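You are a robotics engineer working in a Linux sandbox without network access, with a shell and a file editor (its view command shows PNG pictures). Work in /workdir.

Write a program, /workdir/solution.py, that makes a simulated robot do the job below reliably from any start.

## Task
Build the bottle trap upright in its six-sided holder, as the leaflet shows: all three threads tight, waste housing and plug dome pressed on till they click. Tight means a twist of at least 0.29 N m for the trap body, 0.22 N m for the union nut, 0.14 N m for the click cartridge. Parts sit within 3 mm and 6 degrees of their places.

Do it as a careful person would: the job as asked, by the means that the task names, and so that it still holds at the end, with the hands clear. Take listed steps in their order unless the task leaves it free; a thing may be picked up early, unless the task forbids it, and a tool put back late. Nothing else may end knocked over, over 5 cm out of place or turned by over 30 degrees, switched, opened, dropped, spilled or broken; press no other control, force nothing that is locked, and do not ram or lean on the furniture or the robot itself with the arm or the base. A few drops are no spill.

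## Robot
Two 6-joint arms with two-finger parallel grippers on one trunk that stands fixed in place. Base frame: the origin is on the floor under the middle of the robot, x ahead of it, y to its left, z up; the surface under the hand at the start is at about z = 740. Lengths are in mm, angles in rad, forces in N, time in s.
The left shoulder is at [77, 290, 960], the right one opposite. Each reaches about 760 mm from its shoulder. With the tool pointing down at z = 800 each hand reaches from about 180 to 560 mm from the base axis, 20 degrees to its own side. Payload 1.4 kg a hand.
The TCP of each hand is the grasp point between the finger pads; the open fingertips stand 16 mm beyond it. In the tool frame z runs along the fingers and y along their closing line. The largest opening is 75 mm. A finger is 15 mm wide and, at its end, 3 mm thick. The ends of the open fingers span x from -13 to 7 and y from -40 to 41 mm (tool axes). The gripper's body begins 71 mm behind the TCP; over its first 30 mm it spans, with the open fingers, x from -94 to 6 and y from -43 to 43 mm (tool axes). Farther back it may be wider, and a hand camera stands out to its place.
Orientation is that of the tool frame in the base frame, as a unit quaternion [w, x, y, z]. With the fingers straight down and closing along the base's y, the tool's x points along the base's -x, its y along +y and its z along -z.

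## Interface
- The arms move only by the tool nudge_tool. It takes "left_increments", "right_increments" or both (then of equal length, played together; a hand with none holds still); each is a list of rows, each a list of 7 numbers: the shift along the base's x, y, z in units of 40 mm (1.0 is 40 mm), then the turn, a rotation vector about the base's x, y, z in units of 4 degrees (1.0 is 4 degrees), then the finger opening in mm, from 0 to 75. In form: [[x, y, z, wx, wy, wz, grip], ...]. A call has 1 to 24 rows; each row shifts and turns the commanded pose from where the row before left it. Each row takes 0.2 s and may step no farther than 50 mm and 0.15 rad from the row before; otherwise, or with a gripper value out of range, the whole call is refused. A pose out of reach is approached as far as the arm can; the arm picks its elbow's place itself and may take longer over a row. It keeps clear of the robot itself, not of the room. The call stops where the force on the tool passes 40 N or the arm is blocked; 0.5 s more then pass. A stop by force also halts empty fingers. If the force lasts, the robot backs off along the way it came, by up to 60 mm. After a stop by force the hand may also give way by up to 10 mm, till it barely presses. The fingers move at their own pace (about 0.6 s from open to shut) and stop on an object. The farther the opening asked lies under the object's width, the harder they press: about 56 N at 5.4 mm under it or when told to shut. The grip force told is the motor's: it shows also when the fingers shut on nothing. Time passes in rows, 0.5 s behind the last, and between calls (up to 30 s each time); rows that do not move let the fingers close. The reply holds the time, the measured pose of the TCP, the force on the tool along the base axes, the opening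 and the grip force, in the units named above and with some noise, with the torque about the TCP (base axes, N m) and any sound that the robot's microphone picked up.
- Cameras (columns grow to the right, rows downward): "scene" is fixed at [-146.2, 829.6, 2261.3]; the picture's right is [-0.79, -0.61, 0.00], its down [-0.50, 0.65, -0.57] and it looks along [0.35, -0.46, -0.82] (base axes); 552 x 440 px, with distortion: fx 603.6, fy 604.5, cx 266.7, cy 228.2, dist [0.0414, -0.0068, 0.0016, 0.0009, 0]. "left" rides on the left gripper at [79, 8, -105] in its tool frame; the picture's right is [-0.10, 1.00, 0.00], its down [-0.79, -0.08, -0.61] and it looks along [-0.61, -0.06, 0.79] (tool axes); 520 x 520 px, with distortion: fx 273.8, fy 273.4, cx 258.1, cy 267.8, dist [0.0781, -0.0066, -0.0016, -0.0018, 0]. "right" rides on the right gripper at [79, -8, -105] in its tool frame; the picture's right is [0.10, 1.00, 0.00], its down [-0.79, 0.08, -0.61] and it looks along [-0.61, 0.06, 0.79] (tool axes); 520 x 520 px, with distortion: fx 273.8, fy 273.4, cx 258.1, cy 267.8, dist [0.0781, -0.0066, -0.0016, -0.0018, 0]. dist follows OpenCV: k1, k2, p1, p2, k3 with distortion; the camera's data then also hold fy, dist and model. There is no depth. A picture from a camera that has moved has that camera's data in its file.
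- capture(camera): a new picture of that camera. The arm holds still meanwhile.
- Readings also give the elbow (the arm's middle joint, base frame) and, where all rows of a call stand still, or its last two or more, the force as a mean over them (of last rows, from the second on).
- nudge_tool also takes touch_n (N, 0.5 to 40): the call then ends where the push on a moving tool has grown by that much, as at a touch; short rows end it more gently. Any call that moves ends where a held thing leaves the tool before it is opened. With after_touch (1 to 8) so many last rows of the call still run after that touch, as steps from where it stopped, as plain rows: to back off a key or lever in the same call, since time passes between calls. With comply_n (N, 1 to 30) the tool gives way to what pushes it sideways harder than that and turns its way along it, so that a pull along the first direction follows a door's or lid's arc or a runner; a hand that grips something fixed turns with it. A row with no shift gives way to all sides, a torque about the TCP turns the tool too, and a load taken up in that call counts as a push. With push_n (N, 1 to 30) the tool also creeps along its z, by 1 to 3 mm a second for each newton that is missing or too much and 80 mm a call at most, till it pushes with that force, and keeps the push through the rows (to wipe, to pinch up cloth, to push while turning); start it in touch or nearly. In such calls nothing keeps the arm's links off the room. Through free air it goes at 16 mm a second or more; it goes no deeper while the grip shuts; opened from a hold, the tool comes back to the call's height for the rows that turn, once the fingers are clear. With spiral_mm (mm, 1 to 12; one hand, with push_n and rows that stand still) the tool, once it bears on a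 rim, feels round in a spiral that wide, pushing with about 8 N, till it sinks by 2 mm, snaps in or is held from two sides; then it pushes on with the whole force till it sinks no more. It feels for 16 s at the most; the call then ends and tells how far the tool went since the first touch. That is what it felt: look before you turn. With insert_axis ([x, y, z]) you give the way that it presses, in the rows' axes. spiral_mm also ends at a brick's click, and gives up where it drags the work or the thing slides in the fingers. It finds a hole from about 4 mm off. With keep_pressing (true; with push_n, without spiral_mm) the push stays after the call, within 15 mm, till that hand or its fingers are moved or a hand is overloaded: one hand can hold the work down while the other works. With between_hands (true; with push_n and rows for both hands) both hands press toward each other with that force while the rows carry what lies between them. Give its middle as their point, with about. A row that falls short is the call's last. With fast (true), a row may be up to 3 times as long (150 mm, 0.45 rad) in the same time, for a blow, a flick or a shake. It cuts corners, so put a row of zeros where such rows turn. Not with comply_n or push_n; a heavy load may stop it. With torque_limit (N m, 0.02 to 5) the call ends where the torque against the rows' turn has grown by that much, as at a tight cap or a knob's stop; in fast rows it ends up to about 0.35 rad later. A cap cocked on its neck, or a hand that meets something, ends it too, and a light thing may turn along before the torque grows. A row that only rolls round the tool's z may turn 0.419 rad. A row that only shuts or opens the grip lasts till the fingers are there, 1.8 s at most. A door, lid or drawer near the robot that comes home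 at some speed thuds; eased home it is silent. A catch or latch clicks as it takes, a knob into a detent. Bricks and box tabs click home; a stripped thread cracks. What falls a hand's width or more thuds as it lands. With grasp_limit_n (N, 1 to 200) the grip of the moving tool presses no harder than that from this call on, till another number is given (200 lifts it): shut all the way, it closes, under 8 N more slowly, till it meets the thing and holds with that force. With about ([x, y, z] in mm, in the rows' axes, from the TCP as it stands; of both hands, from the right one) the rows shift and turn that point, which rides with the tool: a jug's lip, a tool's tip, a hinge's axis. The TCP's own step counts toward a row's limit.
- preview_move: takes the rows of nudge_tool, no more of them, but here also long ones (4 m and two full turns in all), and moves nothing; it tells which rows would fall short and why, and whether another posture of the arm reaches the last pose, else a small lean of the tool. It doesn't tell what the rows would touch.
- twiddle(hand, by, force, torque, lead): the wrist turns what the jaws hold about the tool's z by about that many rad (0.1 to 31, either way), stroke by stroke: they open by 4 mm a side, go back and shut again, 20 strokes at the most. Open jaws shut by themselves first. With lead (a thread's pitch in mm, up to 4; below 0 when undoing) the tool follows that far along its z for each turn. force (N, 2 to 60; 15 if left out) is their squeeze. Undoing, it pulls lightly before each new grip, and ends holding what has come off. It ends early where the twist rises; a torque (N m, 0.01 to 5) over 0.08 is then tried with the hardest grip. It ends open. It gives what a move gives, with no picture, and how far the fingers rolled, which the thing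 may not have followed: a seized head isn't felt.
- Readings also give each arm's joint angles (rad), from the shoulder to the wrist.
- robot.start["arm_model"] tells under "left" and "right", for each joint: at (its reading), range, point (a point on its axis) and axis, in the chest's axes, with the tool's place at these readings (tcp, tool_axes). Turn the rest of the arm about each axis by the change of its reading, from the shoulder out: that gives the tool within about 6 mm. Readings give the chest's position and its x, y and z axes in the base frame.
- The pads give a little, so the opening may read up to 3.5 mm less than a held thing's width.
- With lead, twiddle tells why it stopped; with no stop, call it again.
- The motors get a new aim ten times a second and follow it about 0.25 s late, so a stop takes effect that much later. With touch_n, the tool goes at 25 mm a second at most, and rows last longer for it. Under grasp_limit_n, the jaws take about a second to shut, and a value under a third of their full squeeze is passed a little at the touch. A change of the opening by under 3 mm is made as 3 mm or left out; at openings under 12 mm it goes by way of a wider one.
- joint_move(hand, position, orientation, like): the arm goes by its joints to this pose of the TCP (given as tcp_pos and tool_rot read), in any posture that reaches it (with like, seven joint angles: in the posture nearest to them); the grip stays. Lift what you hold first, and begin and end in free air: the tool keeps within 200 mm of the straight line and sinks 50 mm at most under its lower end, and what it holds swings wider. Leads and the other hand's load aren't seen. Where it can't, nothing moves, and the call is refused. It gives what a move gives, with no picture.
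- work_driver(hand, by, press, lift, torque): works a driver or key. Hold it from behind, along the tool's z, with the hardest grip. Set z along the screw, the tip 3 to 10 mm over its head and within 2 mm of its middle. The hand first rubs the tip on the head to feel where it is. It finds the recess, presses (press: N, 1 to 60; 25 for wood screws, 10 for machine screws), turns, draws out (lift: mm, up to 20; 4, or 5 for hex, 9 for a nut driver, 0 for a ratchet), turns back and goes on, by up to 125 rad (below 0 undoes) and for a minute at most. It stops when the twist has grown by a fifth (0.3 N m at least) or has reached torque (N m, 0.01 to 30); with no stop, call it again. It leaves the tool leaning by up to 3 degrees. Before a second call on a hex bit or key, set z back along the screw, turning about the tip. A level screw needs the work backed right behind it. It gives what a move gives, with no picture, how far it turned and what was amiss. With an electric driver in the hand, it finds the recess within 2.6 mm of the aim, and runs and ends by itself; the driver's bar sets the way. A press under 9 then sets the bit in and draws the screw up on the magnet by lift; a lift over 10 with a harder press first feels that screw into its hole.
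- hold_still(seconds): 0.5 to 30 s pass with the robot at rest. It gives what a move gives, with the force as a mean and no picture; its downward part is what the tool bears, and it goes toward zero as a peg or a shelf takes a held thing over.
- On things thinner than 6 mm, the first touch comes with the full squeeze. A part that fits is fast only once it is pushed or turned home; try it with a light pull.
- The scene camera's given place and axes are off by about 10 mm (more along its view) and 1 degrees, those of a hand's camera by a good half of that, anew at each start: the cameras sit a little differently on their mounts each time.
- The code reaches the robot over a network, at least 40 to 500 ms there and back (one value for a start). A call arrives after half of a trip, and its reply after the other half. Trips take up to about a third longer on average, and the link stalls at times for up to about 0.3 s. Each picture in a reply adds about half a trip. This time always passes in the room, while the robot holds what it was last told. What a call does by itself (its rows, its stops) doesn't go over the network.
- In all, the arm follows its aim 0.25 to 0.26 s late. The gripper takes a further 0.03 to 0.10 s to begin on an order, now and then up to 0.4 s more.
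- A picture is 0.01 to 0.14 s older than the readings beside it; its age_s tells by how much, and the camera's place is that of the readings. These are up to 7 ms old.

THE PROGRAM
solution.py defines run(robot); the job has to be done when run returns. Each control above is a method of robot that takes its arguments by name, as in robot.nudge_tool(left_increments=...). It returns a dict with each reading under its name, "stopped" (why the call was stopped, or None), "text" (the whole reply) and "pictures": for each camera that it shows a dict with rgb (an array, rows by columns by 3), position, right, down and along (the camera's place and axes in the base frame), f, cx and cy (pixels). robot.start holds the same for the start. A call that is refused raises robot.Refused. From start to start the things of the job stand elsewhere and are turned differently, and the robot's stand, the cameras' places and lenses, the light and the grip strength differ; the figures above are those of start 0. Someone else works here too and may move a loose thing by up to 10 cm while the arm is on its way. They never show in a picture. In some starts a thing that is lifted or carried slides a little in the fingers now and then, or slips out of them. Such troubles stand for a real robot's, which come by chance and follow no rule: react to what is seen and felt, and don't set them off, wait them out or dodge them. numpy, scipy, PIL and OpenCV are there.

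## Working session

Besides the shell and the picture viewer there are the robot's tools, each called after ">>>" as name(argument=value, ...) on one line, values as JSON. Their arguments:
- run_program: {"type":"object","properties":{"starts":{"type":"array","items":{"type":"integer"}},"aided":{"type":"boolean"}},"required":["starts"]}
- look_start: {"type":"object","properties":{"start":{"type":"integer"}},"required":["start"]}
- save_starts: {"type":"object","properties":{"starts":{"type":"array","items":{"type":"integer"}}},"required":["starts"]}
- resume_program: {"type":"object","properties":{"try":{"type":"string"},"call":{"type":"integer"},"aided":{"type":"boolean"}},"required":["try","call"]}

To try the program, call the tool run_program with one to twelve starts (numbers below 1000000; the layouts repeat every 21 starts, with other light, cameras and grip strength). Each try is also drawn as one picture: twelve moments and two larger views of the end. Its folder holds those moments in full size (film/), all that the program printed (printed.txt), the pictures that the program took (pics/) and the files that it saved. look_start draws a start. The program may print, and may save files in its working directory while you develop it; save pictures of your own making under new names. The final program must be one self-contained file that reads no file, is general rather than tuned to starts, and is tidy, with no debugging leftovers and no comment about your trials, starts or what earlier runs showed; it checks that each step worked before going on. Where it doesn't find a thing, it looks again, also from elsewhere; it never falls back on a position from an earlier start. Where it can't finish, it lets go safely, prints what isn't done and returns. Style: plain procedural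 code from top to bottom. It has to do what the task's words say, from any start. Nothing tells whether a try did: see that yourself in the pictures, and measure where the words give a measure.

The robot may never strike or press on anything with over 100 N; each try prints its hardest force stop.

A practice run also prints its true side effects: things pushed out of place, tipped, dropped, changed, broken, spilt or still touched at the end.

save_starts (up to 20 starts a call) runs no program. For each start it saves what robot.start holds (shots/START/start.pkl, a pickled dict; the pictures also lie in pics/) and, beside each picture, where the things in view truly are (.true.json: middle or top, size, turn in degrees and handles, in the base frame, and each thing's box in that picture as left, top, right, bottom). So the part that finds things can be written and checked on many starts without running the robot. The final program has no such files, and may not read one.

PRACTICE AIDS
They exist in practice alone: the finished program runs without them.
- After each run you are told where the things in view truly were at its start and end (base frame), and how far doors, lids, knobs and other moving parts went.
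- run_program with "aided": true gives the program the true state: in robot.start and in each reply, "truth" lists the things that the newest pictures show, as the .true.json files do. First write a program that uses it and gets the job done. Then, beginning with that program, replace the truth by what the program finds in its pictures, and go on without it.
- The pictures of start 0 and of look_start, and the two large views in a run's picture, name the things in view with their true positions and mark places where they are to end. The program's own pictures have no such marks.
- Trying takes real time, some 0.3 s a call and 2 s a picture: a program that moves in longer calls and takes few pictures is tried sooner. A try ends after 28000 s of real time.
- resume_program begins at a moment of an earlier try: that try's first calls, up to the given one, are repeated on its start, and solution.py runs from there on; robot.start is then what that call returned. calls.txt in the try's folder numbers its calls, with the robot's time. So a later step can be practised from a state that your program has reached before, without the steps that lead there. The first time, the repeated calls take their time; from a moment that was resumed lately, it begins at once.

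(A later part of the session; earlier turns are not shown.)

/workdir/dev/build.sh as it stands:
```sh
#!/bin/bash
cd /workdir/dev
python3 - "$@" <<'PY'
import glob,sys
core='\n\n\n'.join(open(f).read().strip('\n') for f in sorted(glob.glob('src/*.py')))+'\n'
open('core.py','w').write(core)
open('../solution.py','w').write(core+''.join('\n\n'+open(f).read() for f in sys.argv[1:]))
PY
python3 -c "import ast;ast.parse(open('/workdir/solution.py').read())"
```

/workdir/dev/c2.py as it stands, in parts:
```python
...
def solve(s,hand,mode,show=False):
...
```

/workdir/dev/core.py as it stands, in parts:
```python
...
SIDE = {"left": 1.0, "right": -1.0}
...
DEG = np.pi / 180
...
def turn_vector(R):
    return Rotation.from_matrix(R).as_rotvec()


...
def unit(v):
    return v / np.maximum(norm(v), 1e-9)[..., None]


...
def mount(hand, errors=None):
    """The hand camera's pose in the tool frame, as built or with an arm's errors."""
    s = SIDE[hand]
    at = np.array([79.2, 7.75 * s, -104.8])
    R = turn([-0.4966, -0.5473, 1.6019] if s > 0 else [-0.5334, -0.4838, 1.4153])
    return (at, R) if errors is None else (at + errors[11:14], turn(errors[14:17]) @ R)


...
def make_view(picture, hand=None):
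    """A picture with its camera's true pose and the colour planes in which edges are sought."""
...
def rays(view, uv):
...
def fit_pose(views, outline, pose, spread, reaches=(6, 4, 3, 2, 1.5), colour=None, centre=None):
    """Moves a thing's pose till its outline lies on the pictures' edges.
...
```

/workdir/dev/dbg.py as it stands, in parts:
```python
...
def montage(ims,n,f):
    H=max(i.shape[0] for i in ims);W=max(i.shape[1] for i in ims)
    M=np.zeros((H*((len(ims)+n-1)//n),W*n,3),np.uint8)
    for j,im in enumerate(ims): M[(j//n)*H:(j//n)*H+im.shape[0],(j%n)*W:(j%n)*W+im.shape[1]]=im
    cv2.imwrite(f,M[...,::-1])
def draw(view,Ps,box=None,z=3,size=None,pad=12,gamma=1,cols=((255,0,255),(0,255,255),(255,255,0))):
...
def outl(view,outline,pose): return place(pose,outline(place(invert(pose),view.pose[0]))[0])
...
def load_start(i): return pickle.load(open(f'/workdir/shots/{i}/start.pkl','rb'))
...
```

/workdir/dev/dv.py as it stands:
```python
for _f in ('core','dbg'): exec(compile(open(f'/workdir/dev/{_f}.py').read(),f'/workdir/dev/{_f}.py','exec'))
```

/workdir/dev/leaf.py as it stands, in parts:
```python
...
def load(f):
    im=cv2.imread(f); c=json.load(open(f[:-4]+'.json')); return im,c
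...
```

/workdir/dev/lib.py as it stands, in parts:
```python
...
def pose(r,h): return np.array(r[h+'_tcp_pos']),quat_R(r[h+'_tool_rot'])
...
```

View /workdir/start0/pics/000_scene.png

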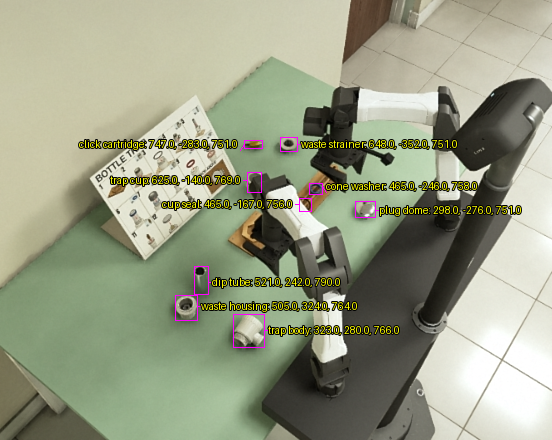

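View /workdir/start0/pics/000_right.png

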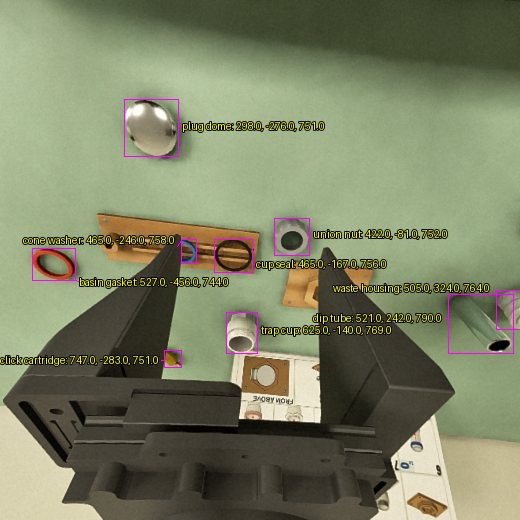

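```bash
cd /workdir/dev; head -c 6000 truth.txt; cat e2.py; cat c2.py
```

```text
0
    trap cup [625.0, -140.0, 769.0] [56.0, 56.0, 58.0] -100.0 0 [740.0, 798.0]
    cup seal [465.0, -167.0, 756.0] [60.0, 60.0, 4.0] -90.0 0 [754.0, 758.0]
    dip tube [521.0, 242.0, 790.0] [32.0, 32.0, 100.0] -168.0 0 [740.0, 840.0]
    cone washer [465.0, -246.0, 758.0] [41.0, 41.0, 8.0] -94.0 0 [754.0, 762.0]
    basin gasket [527.0, -456.0, 744.0] [58.0, 58.0, 8.0] 50.0 0 [740.0, 748.0]
    waste strainer [648.0, -352.0, 751.0] [60.0, 60.0, 22.0] -124.0 0 [740.0, 762.0]
    trap body [323.0, 280.0, 766.0] [77.0, 60.0, 72.0] -175.0 92 [725.0, 806.0]
    union nut [422.0, -81.0, 752.0] [52.0, 52.0, 24.0] -147.0 0 [740.0, 764.0]
    waste housing [505.0, 324.0, 764.0] [58.0, 58.0, 49.0] 59.0 0 [740.0, 789.0]
    click cartridge [747.0, -283.0, 751.0] [22.0, 22.0, 58.0] 42.0 90 [740.0, 762.0]
    plug dome [298.0, -276.0, 751.0] [58.0, 58.0, 22.0] -166.0 0 [740.0, 762.0]
1
    trap cup [553.0, 189.0, 769.0] [56.0, 56.0, 58.0] -149.0 0 [740.0, 798.0]
    cup seal [465.0, -167.0, 756.0] [60.0, 60.0, 4.0] -90.0 0 [754.0, 758.0]
    dip tube [597.0, 370.0, 790.0] [32.0, 32.0, 100.0] 178.0 0 [740.0, 840.0]
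    cone washer [469.0, -237.0, 758.0] [41.0, 41.0, 8.0] -91.0 0 [754.0, 762.0]
    basin gasket [352.0, -49.0, 744.0] [58.0, 58.0, 8.0] 95.0 0 [740.0, 748.0]
    waste strainer [397.0, 38.0, 751.0] [60.0, 60.0, 22.0] -173.0 0 [740.0, 762.0]
    trap body [317.0, 142.0, 766.0] [77.0, 60.0, 72.0] 79.0 92 [725.0, 806.0]
    union nut [507.0, 373.0, 752.0] [52.0, 52.0, 24.0] 146.0 0 [740.0, 764.0]
    waste housing [463.0, 271.0, 764.0] [58.0, 58.0, 49.0] -91.0 0 [740.0, 789.0]
    click cartridge [644.0, -232.0, 751.0] [22.0, 22.0, 58.0] 151.0 90 [740.0, 762.0]
    plug dome [672.0, -414.0, 751.0] [58.0, 58.0, 22.0] 20.0 0 [740.0, 762.0]
2
    trap cup [345.0, 480.0, 769.0] [56.0, 56.0, 58.0] 66.0 0 [740.0, 798.0]
    cup seal [460.0, -67.0, 756.0] [60.0, 60.0, 4.0] -90.0 0 [754.0, 758.0]
    dip tube [500.0, 250.0, 790.0] [32.0, 32.0, 100.0] -41.0 0 [740.0, 840.0]
    cone washer [465.0, -135.0, 758.0] [41.0, 41.0, 8.0] -90.0 0 [754.0, 762.0]
    basin gasket [271.0, -179.0, 744.0] [58.0, 58.0, 8.0] 97.0 0 [740.0, 748.0]
    trap body [365.0, 134.0, 766.0] [77.0, 60.0, 72.0] -43.0 92 [725.0, 806.0]
    union nut [499.0, 351.0, 752.0] [52.0, 52.0, 24.0] 89.0 0 [740.0, 764.0]
    waste housing [709.0, 383.0, 764.0] [58.0, 58.0, 49.0] -10.0 0 [740.0, 789.0]
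    click cartridge [545.0, -31.0, 751.0] [22.0, 22.0, 58.0] -23.0 90 [740.0, 762.0]
    plug dome [347.0, -50.0, 751.0] [58.0, 58.0, 22.0] -135.0 0 [740.0, 762.0]
3
    trap cup [386.0, -95.0, 769.0] [56.0, 56.0, 58.0] 112.0 0 [740.0, 798.0]
    cup seal [356.0, -299.0, 756.0] [60.0, 60.0, 4.0] -138.0 0 [754.0, 758.0]
    dip tube [588.0, -27.0, 790.0] [32.0, 32.0, 100.0] 158.0 0 [740.0, 840.0]
    cone washer [304.0, -354.0, 758.0] [41.0, 41.0, 8.0] -135.0 0 [754.0, 762.0]
    basin gasket [626.0, -97.0, 744.0] [58.0, 58.0, 8.0] -161.0 0 [740.0, 748.0]
    waste strainer [438.0, -432.0, 751.0] [60.0, 60.0, 22.0] 71.0 0 [740.0, 762.0]
    trap body [686.0, -160.0, 766.0] [77.0, 60.0, 72.0] -142.0 92 [725.0, 806.0]
    union nut [402.0, -204.0, 752.0] [52.0, 52.0, 24.0] -18.0 0 [740.0, 764.0]
    waste housing [711.0, -22.0, 764.0] [58.0, 58.0, 49.0] 124.0 0 [740.0, 789.0]
    click cartridge [501.0, -279.0, 759.0] [22.0, 22.0, 58.0] -12.0 90 [748.0, 770.0]
    plug dome [382.0, -580.0, 751.0] [58.0, 58.0, 22.0] 154.0 0 [740.0, 762.0]
    leaflet [751.0, -384.0, 873.0] [420.0, 193.0, 265.0] -126.0 0 [740.0, 1005.0]
4
    trap cup [582.0, 220.0, 769.0] [56.0, 56.0, 58.0] -92.0 0 [740.0, 798.0]
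    cup seal [465.0, -67.0, 756.0] [60.0, 60.0, 4.0] -90.0 0 [754.0, 758.0]
    dip tube [535.0, 350.0, 790.0] [32.0, 32.0, 100.0] 80.0 0 [740.0, 840.0]
    cone washer [461.0, -156.0, 758.0] [41.0, 41.0, 8.0] -90.0 0 [754.0, 762.0]
    basin gasket [565.0, -330.0, 744.0] [58.0, 58.0, 8.0] -114.0 0 [740.0, 748.0]
    waste strainer [386.0, 62.0, 751.0] [60.0, 60.0, 22.0] -11.0 0 [740.0, 762.0]
    trap body [376.0, 333.0, 766.0] [77.0, 60.0, 72.0] -132.0 92 [725.0, 806.0]
    union nut [645.0, 116.0, 752.0] [52.0, 52.0, 24.0] 27.0 0 [740.0, 764.0]
    waste housing [482.0, 447.0, 764.0] [58.0, 58.0, 49.0] -172.0 0 [740.0, 789.0]
    click cartridge [638.0, -213.0, 751.0] [22.0, 22.0, 58.0] 82.0 90 [740.0, 762.0]
    plug dome [599.0, -86.0, 751.0] [58.0, 58.0, 22.0] -59.0 0 [740.0, 762.0]
5
    trap cup [475.0, -46.0, 769.0] [56.0, 56.0, 58.0] -173.0 0 [740.0, 798.0]
    cup seal [465.0, -467.0, 756.0] [60.0, 60.0, 4.0] -90.0 0 [754.0, 758.0]
    dip tube [613.0, 56.0, 790.0] [32.0, 32.0, 100.0] 111.0 0 [740.0, 840.0]
    cone washer [461.0, -548.0, 758.0] [41.0, 41.0, 8.0] -91.0 0 [754.0, 762.0]
    basin gasket [496.0, -399.0, 744.0] [58.0, 58.0, 8.0] -138.0 0 [740.0, 748.0]
    waste strainer [606.0, -340.0, 751.0] [60.0, 60.0, 22.0] -37.0 0 [740.0, 762.0]
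    trap body [349.0, -246.0, 766.0] [77.0, 60.0, 72.0] -126.0 92 [725.0, 806.0]
    union nut [368.0, -114.0, 752.0] [52.0, 52.0, 24.0] -121.0 0 [740.0, 764.0]
    waste housing [614.0, -137.0, 764.0] [58.0, 58.0, 49.0] -87.0 0 [740.0, 789.0]
    click cartridge [352.0, -328.0, 751.0] [22.0, 22.0, 58.0] 168.0 90 [740.0, 762.0]
    plug dome [599.0, -479.0, 751.0] [58.0, 58.0, 22.0] 100.0 0 [740.0, 762.0]
6
    trap cup [423.0, 323.0, 769.0] [56.0, 56.0, 58.0] 143.0 0 [740.0, 798.0]
    cup seal [465.0, -217.0, 756.0] [60.0, 60.0, 4.0] -90.0 0 [754.0, 758.0]
    dip tube [541.0, 202.0, 790.0] [32.0, 32.0, 100.0] -17.0 0 [740.0, 840.0]
    cone washer [465.0, -285.0, 758.0] [41.0, 41.0, 8.0] -90.0 0 [754.0, 762.0]
    basin gasket [306.0, -375.0, 744.0] [58.0, 58.0, 8.0] -24.0 0 [740.0, 748.0]
    waste strainer [486.0, -496.0, 751.0] [60.0, 60.0, 22.0] 85.0 0 [740.0, 762.0]
    trap body [622.0, 280.0, 766.0] [77.0, 60.0, 72.0] -111.0 92 [725.0, 806.0]
    union nut [398.0, -103.0, 752.0] [52.0, 52.0, 24.0] -11.0 0 [740.0, 764.0]
    waste housing [501.0, 125.0, 764.0] [58.0, 58.0, 49.0] 10.0 0 import pickle
def run(robot):
    begin(robot); rng=np.random.default_rng(int(abs(S.read['left'][0][1])*10)); log=[]
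    park={h:(np.array([230,520*SIDE[h],990.]),tool(0.5*SIDE[h],0.15)) for h in SIDE}
    for h in SIDE: go_by_joints(h,park[h])
    sc=look('scene'); print(find_workplace([sc]),S.fixed)
    def snap(h,tag):
        v=look(h); log.append(dict(hand=h,pic=v.lens,gap=S.gap[h],tag=tag,read=dict(S.read),text=S.reply['text'],prev=prev[0]))
    def low(pose): return place(pose,[[0,40,16],[0,-40,16],[110,0,-105],[100,30,-80],[100,-30,-80],[0,75,-70],[0,-75,-70],[-94,43,-71],[-94,-43,-71]])
    def safe(pose):
        P=low(pose); Q=place(invert(S.fixed['holder']),P)
        return P[:,2].min()>875 and Q[:,0].max()<150
    prev=[None]
    for h in SIDE:
        for g in (60,45,30,15,0,75):
            set_grip(h,g); snap(h,'gap')
        qs=[]
        for _ in range(20000):
            T=S.fixed['holder' if rng.random()<0.75 else 'rack'][0]
            az=bearing(T-shoulder(h))
            R=tool(az+rng.uniform(-2,2),rng.uniform(-0.5,1.1))@rz(rng.normal()*0.3)
            cR=R@mount(h)[1]; d=cR@unit(np.array([rng.uniform(-.35,.35),rng.uniform(-.55,-.35),1]))
            if d[2]>-0.5: continue
            cam=T-d*rng.uniform(210,420); pose=(cam-R@mount(h)[0],R)
            if slack(h,pose)>0.05 and safe(pose) and pose[0][1]*SIDE[h]>-250: qs.append(motor_joints(h,pose))
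            if len(qs)>=30: break
        q=inverse(h,S.command[h],True)
        while qs:
            order=np.argsort([np.abs(a-q).max() for a in qs])
            k=next((k for k in order if all(safe(p) for p in joint_path(h,q,qs[k]))),None)
            if k is None: break
            prev[0]=q; q=qs.pop(k); go_by_joints(h,forward(h,q)); snap(h,'cal')
        up=(S.command[h][0]*[1,1,0]+[0,0,max(S.command[h][0][2],960)],S.command[h][1])
        if slack(h,up)>0: go_by_joints(h,up)
        go_by_joints(h,park[h])
    if abs(bearing(S.fixed['holder'][1][:,0]))<0.3:
        go_by_joints('left',(np.array([330,170,980.]),tool(-1.4,1.15)))
        for R in (tool(0,0.78),tool(0,0),tool(1.4,0),tool(1.2,1.2),tool(-0.9,0.5)):
            go_by_joints('right',(np.array([400,-60,950.]),R)); snap('left','mutual')
        go_by_joints('right',park['right'])
    pickle.dump((S.fixed,log),open('log.pkl','wb'))
exec(open('dv.py').read())
import sys
TRUE={4:(520,100,0),8:(520,-100,0),1:(520,0,0),3:(514.2,-228.6,-45)}
D=pickle.load(open('c1.pkl','rb'))
def solve(s,hand,mode,show=False):
    R=[r for r in D[s] if r['hand']==hand]
    for r in R:
        C=np.linalg.inv(r['info']+np.diag([1e-3]*3+[1]*3))*2+np.diag([0.3**2]*3+[(0.3*DEG)**2]*3)
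        r['W']=np.linalg.cholesky(np.linalg.inv(C)).T; r['q']=inverse(hand,r['read'],True); r['tau']=weight_torques(hand,r['q']); r['dir']=np.sign(r['q']-r['prev'])
    def diffs(x):
        e=x[:17]; H=(np.array([TRUE[s][0]+x[17],TRUE[s][1]+x[18],TABLE+x[19]]),rz(TRUE[s][2]*DEG+x[20]))
        F={'holder':H,'rack':(place(H,RACK_FROM_HOLDER+[x[21],x[22],0]),H[1]@rz(x[23]))}
        F={k:(F[k][0],turn([*x[47+2*i:49+2*i],0])@F[k][1]) for i,k in enumerate(F)}
        out=[]
        for r in R:
            q=r['q']; dq=e[:6]+np.r_[0,e[6:11]]*r['tau']
            if 'back' in mode: dq=dq+x[24:30]*r['dir']
            if 'sign' in mode: dq=dq+x[30:36]*np.tanh(r['tau']/0.05)
            if 'gain' in mode: dq=dq+x[36:42]*(q-[0,.5,1.4,1,1.57,0])
            tl=forward(hand,q+dq)
            if 'link' in mode:
                pts,_=links(hand,q+dq); tl=(tl[0]+x[42]*unit(pts[1]-pts[0])+x[43]*unit(pts[2]-pts[1])+x[44]*unit(pts[3]-pts[2]),tl[1])
            if 'base' in mode: tl=(shoulder(hand)+turn([x[45],x[46],0])@(tl[0]-shoulder(hand)),turn([x[45],x[46],0])@tl[1])
            cam=compose(tl,mount(hand,e))
            p=compose(r['cam'],compose(invert(cam),F[r['name']]))
            out.append(np.r_[p[0]-r['pose'][0]+x[51]*(p[0]-r['cam'][0]),turn_vector(p[1]@r['pose'][1].T)])
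        return np.array(out)
    sp=np.r_[[4*DEG]*6,[2*DEG]*5,[5]*3,[1*DEG]*3,[10,10,5,2*DEG,.3,.3,.1*DEG],[0.5*DEG]*12,[0.03]*6,[3]*3,[1*DEG]*2,[0.7*DEG]*4,0.003]
    if 'fixw' in mode: sp[17:21]=[.01,.01,.01,.0001]
    def res(x): x=x*sp; return np.r_[np.concatenate([r['W']@d for r,d in zip(R,diffs(x))]),x/sp]
    x=np.zeros(52)
    for it in range(6):
        r0=res(x); 
        if it<3: J=np.stack([(res(x+1e-3*e)-r0)/1e-3 for e in np.eye(52)],1)
        st=np.zeros(52)
        for k in range(5):
            rr=(r0+J@st)[:-52].reshape(-1,6); w=np.r_[np.repeat(1/(1+(rr**2).sum(1)/25),6) if it else np.ones(rr.size),np.ones(52)]
            st=-np.linalg.solve(J.T@(J*w[:,None]),J.T@(w*r0))
        x=x+st
    rr=res(x)[:-52].reshape(-1,6); sol=SimpleNamespace(cost=np.median((rr**2).sum(1))*10); x=x*sp
    d=diffs(x)[[r['name']=='holder' for r in R]]; d[:,3:]/=DEG
    print(s,hand[0],mode,'cost %.0f'%sol.cost,'rms',1.48*np.median(abs(d),0),'off',x[:6]/DEG,'give',x[6:11]/DEG,'mnt',x[11:14],x[14:17]/DEG,'H',x[17:20],'rack',x[21:23],'tilt',x[47:51]/DEG,'sc %.2f'%(x[51]*100))
    for k,a,b,u in (('back',24,30,DEG),('sign',30,36,DEG),('gain',36,42,.01),('link',42,45,1),('base',45,52,DEG)):
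        if k in mode: print('      ',k,x[a:b]/u)
    return x
np.set_printoptions(linewidth=250)
if __name__=='__main__':
  for s in eval(sys.argv[1]):
    for hand in SIDE:
        for mode in sys.argv[2:]: solve(s,hand,mode)
```

```bash
cd /workdir/dev; export OMP_NUM_THREADS=1; ./build.sh; cat > f1.py <<'E'
exec(open('dv.py').read())
fx,log=pickle.load(open('../runs/006_start4/log.pkl','rb'))
G=[l for l in log if l['tag']=='gap' and l['hand']=='left']
print([l['gap'] for l in G])
ims=[(255*(l['pic']['rgb']/255.)**0.55).astype(np.uint8) for l in G]
montage([cv2.resize(ims[i][200:],None,fx=1.5,fy=1.5,interpolation=cv2.INTER_CUBIC) for i in (5,1,3,4)],2,'a.png')
M=[l for l in log if l['tag']=='mutual']
montage([(255*(l['pic']['rgb']/255.)**0.6).astype(np.uint8) for l in M],3,'b.png')
E
python3 f1.py
```

```text
[60.0, 45.0, 30.1, 15.0, 0.0, 74.9]
```

View /workdir/dev/a.png

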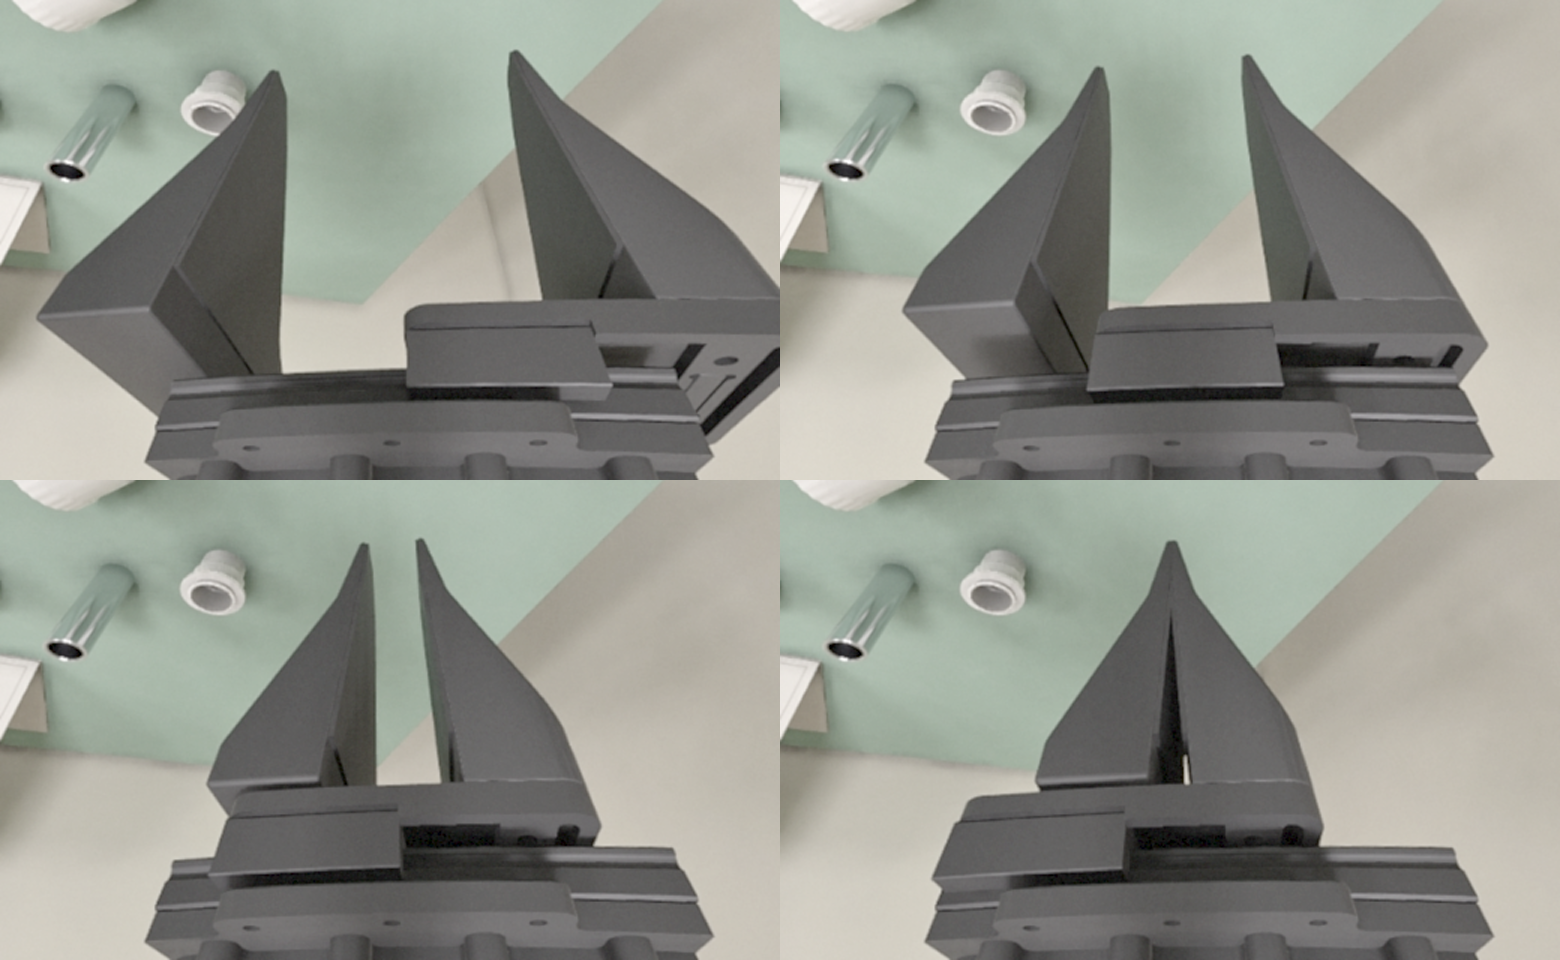

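View /workdir/dev/b.png

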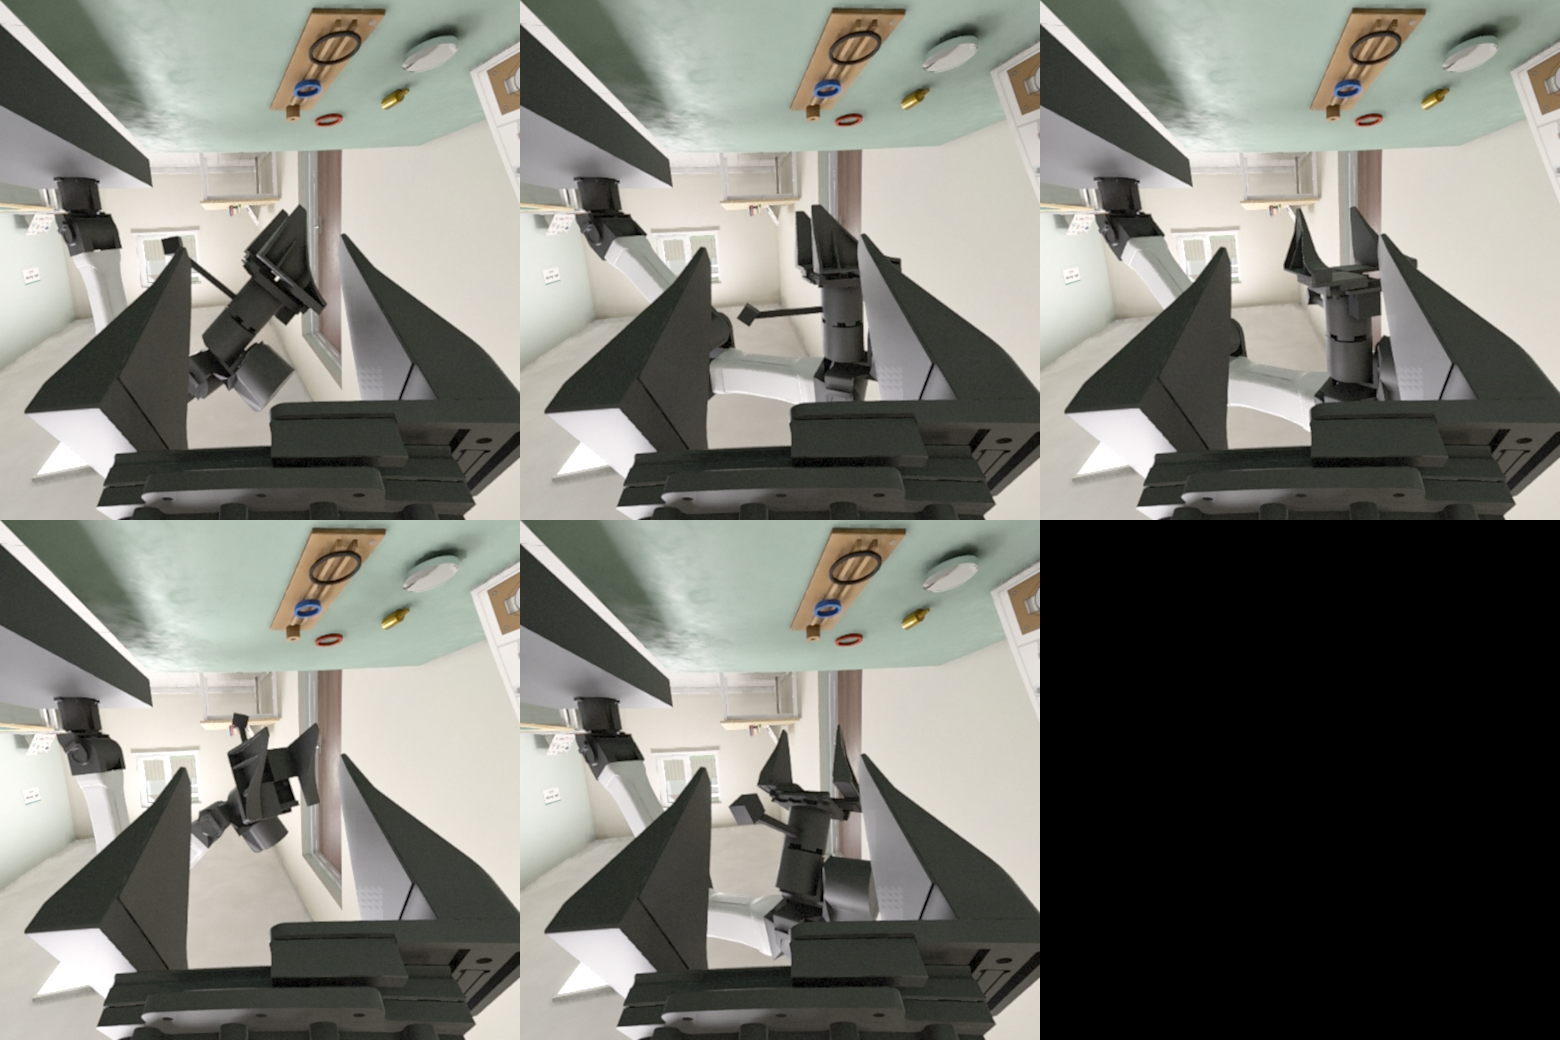

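```bash
cd /workdir/dev; export OMP_NUM_THREADS=1; cat > f2.py <<'E'
exec(open('dv.py').read())
fx,log=pickle.load(open('../runs/006_start4/log.pkl','rb'))
G=[l for l in log if l['tag']=='gap' and l['hand']=='left']
v=SimpleNamespace(lens=G[0]['pic'],pose=mount('left'))
def ray(X,Y): 
    return unit(rays(v,np.array([(X%780+.5)/1.5-.5,(Y%480+.5)/1.5-.5+200])))
def tri(side,obs):
    A=0;b=0
    for g,X,Y in obs:
        d=ray(X,Y); o=v.pose[0]-[0,side*g/2,0]; P=np.eye(3)-np.outer(d,d); A=A+P;b=b+P@o
    return np.linalg.solve(A,b)
for n,s,o in [('Atip',-1,[(75,274,71),(45,1100,67),(15,365,543),(0,1169,541)]),
 ('Abend',-1,[(45,1062,124),(15,340,600),(0,1150,598)]),
 ('A3',-1,[(75,72,270),(45,925,268),(15,222,744),(0,1046,742)]),
 ('A4',-1,[(75,38,316),(45,903,310),(15,207,783),(0,1036,781)]),
 ('Ainner',-1,[(75,178,264),(45,1031,259),(15,331,734)]),
 ('Ainner2',-1,[(75,150,308),(45,1014,301),(15,321,778)]),
 ('AI1',-1,[(75,287,97),(45,1110,92),(15,373,570)]),
 ('AI2',-1,[(75,278,300),(45,1107,296),(15,376,770)]),
 ('Btip',1,[(75,515,51),(45,1247,55),(15,420,539),(0,1175,541)]),
 ('Bbend',1,[(75,562,100),(45,1285,106),(15,449,593),(0,1196,597)]),
 ('B3',1,[(75,718,218),(45,1411,221),(15,557,713),(0,1292,721)]),
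 ('B4',1,[(45,1487,343),(15,601,825),(0,1323,827)]),
 ('BI1',1,[(75,508,75),(45,1242,80),(15,416,562)]),
 ('BI2',1,[(75,543,300),(45,1272,305),(15,441,781)]),
 ('Bc',1,[(75,412,307),(45,1105,311),(15,238,793),(0,972,798)]),
 ('Bc2',1,[(75,407,387),(45,1087,391),(15,209,874),(0,932,879)]),
 ]: print(n,tri(s,o))
ims=[(255*(G[i]['pic']['rgb']/255.)**0.55).astype(np.uint8) for i in (5,3)]
montage([cv2.resize(ims[0][220:320,140:390],None,fx=6,fy=6,interpolation=cv2.INTER_CUBIC),cv2.resize(ims[1][220:320,140:390],None,fx=6,fy=6,interpolation=cv2.INTER_CUBIC)],1,'a.png')
E
python3 f2.py
```

```text
Atip [8.77 1.29 8.01]
Abend [ 13.22  -3.19 -25.09]
A3 [  8.32 -23.22 -59.52]
A4 [  9.63 -22.5  -67.94]
Ainner [  8.06  -2.89 -59.14]
Ainner2 [  9.41  -3.25 -68.02]
AI1 [-3.1   2.25  9.6 ]
AI2 [-42.49  -0.04 -40.54]
Btip [9.12 3.59 7.22]
Bbend [  9.37   9.08 -20.39]
B3 [  6.73  25.43 -55.77]
B4 [  9.78  24.54 -77.14]
BI1 [0.09 2.12 7.12]
BI2 [-47.34   4.21 -42.43]
Bc [  9.14 -32.35 -70.22]
Bc2 [  8.79 -33.59 -81.25]
```

View /workdir/dev/a.png

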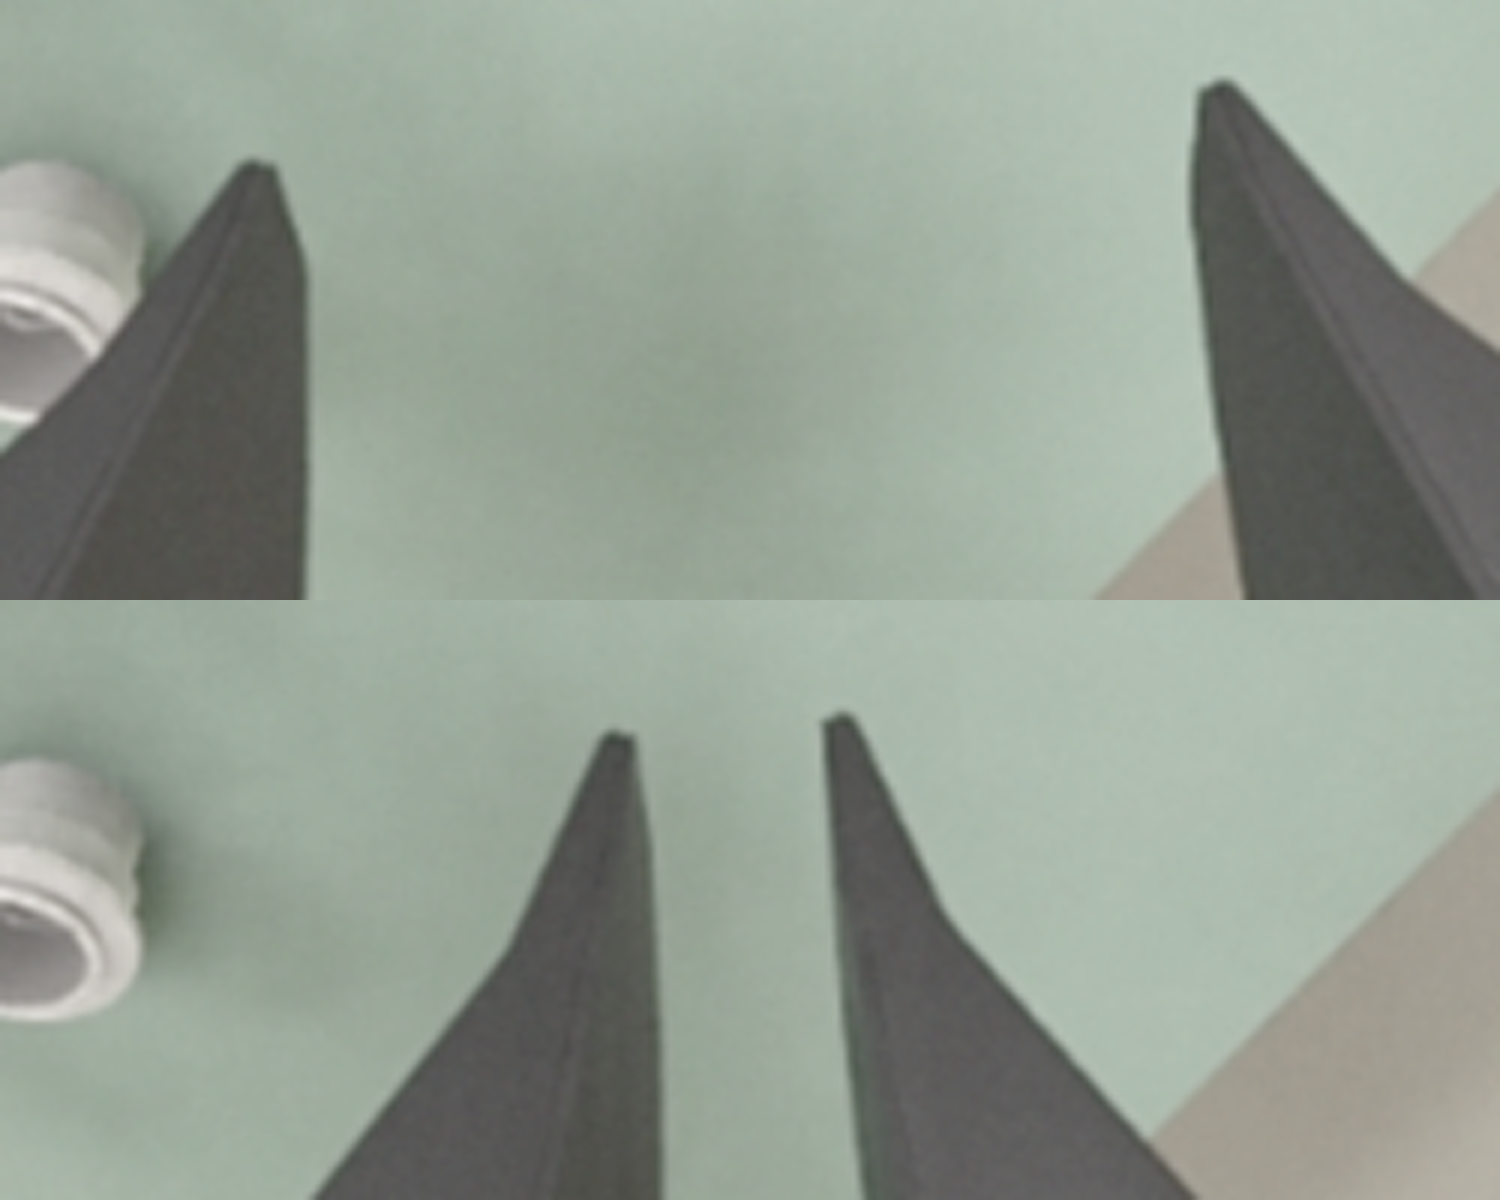

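```bash
cd /workdir/dev; export OMP_NUM_THREADS=1; cat > f3.py <<'E'
exec(open('dv.py').read()); exec(open('dimba.py').read())
def fview(pic,hand,gap):
    v=make_view(pic); v.pose=mount(hand); v.hand=hand; v.gap=gap; return v
V=[];keys=[]
for s in (4,3,8,1):
    fx,log=pickle.load(open(f'../runs/006_start{s}/log.pkl','rb'))
    for l in log:
        if l['tag']=='gap' and l['gap']>20: V.append(fview(l['pic'],l['hand'],l['gap'])); keys.append((s,l['hand']))
for s in range(40):
    if s in (4,3,8,1): continue
    st=load_start(s)
    for h in SIDE: V.append(fview(st['pictures'][h],h,st[h+'_finger_gap'])); keys.append((s,h))
C0=np.array([[-45,0,-36],[-5,0,14],[6,0,15],[6,2.5,15],[6,6.5,-16],[6,22,-50],[6,22,-59.]])
dims={f'{a}{i}':C0[i,j] for i in range(len(C0)) for j,a in enumerate('xyz')}
def chain(C,gap,org):
    P=[];T=[]
    for s in (1,-1):
        Cs=(C+[0,gap/2,0])*[1,s,1]
        for a,b,n in zip(Cs,Cs[1:],(14,4,2,10,12,3)):
            u=(np.arange(n)+.5)/n; P.append(a+u[:,None]*(b-a)); T.append(np.tile(-s*unit(b-a),(n,1)))
    return np.concatenate(P)-org,np.concatenate(T)
names=sorted({(v.hand,round(v.gap,1)) for v in V})
def make(d):
    C=np.array([[d[f'{a}{i}'] for a in 'xyz'] for i in range(len(C0))])
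    return {n:(lambda eye,r=chain(C,n[1],mount(n[0])[0]):r) for n in names}
poses={k:(mount(k[1])[0].copy(),np.eye(3)) for k in keys}
O=make(dims); col=np.array([1.,0,0])
for k in poses:
    v=[v for v,kk in zip(V,keys) if kk==k][-1]
    f=fit_pose([v],O[v.hand,round(v.gap,1)],poses[k],[5]*3+[0.5*DEG]*3,(30,22,15,10,7,5,3),col); poses[k]=f.pose
    print(k,f.pose[0]-mount(k[1])[0],turn_vector(f.pose[1])/DEG,'%.2f'%f.support)
pickle.dump((poses,),open('f3.pkl','wb'))
montage([draw(v,outl(v,O[v.hand,round(v.gap,1)],poses[k]),size=500,gamma=.6) for v,k in list(zip(V,keys))[::9]],3,'a.png')
E
python3 f3.py | head -50
```

```text
(4, 'left') [ 4.26  1.84 -4.68] [-0.25 -0.3   0.13] 0.51
(4, 'right') [-5.3   4.33  3.72] [-0.13 -0.3  -0.1 ] 0.52
(3, 'left') [-0.6  -3.34  9.52] [ 0.38 -0.19 -0.12] 0.55
(3, 'right') [-2.87 -2.31 -1.36] [-0.11 -0.38  0.14] 0.50
(8, 'left') [10.37  7.13 -0.71] [ 0.05 -0.06 -0.23] 0.53
(8, 'right') [ 8.6  -3.56 -4.79] [-0.11 -0.1   0.1 ] 0.51
(1, 'left') [ 3.97 -2.11 -5.56] [ 0.2  -0.25 -0.03] 0.50
(1, 'right') [-5.77 -2.48 10.64] [-0.01 -0.16  0.18] 0.47
(0, 'left') [ 2.26  2.83 -2.08] [ 0.21 -0.21 -0.16] 0.51
(0, 'right') [-1.44 -2.89  3.72] [-0.08 -0.23  0.14] 0.52
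(2, 'left') [-1.03 -1.52 -3.76] [ 0.11 -0.39  0.01] 0.48
(2, 'right') [ 0.61 -1.83 -6.93] [-0.2  -0.34  0.13] 0.48
(5, 'left') [4.55 3.02 1.07] [ 0.36 -0.08 -0.28] 0.54
(5, 'right') [10.25 -2.54 -3.44] [-0.34 -0.12  0.23] 0.53
(6, 'left') [7.02 1.66 3.73] [ 0.05 -0.13 -0.06] 0.54
(6, 'right') [ 2.2  -1.87 -1.5 ] [-0.15 -0.28  0.11] 0.53
(7, 'left') [-4.53 -0.4  13.49] [-0.31 -0.26  0.23] 0.52
(7, 'right') [0.87 2.48 2.91] [ 0.   -0.12 -0.01] 0.51
(9, 'left') [-5.35  1.59  7.29] [-0.42 -0.19  0.24] 0.53
(9, 'right') [ 4.   -4.71 -0.94] [-0.17 -0.25  0.23] 0.52
(10, 'left') [-3.15 -2.53  5.42] [ 0.04 -0.2  -0.02] 0.52
(10, 'right') [-3.04 -2.31  0.63] [ 0.28 -0.42 -0.07] 0.51
(11, 'left') [ 1.57  4.31 -3.5 ] [ 0.21 -0.13 -0.18] 0.51
(11, 'right') [1.34 0.82 0.14] [-0.12 -0.26  0.05] 0.52
(12, 'left') [ 0.79  2.29 -0.33] [-0.04 -0.34 -0.02] 0.51
(12, 'right') [-1.06 -2.22 -0.23] [-0.2  -0.37  0.16] 0.54
(13, 'left') [-3.56 -4.33 -3.03] [ 0.34 -0.38 -0.07] 0.47
(13, 'right') [ 1.15 -0.96  5.28] [-0.23 -0.1   0.13] 0.53
(14, 'left') [4.73 6.19 4.49] [ 0.01 -0.   -0.17] 0.57
(14, 'right') [2.53 2.83 0.1 ] [-0.17 -0.28  0.02] 0.52
(15, 'left') [-8.9   3.4   9.03] [-0.07 -0.27 -0.07] 0.53
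(15, 'right') [11.49 -0.02  0.14] [-0.31 -0.14  0.14] 0.53
(16, 'left') [ 5.11  0.24 -1.44] [ 0.1  -0.29 -0.02] 0.51
(16, 'right') [-0.77  0.58  2.83] [-0.29 -0.22  0.13] 0.51
(17, 'left') [0.15 0.06 5.83] [ 0.02 -0.25  0.04] 0.51
(17, 'right') [ 7.31 -2.67  0.71] [ 0.07 -0.15  0.03] 0.53
(18, 'left') [ 5.74 -5.12  4.02] [ 0.42 -0.11 -0.12] 0.50
(18, 'right') [-7.24 -7.17  9.7 ] [ 0.78 -0.26 -0.28] 0.47
(19, 'left') [ 6.98  4.64 -2.48] [ 0.44 -0.33 -0.31] 0.49
(19, 'right') [ 6.79  0.26 -8.09] [ 0.19 -0.27 -0.2 ] 0.50
(20, 'left') [-6.22  1.21 11.42] [ 0.26 -0.26 -0.19] 0.51
(20, 'right') [-0.17  5.68 -5.48] [ 0.03 -0.26 -0.24] 0.49
(21, 'left') [ 2.33  3.4  -1.67] [ 0.42 -0.26 -0.28] 0.52
(21, 'right') [ 2.48 -5.62 -9.46] [ 0.24 -0.34  0.04] 0.48
(22, 'left') [7.85 0.27 2.46] [-0.   -0.26  0.01] 0.53
(22, 'right') [-7.21  0.1   9.88] [-0.04 -0.25  0.05] 0.53
(23, 'left') [ 2.79 -1.38  0.2 ] [ 0.28 -0.25 -0.11] 0.51
(23, 'right') [-1.55  0.56  8.29] [-0.09 -0.23  0.02] 0.54
(24, 'left') [ 0.26  2.15 -1.21] [-0.22 -0.21  0.1 ] 0.52
(24, 'right') [ 6.08 -1.45 -4.15] [-0.29 -0.3   0.16] 0.52
```

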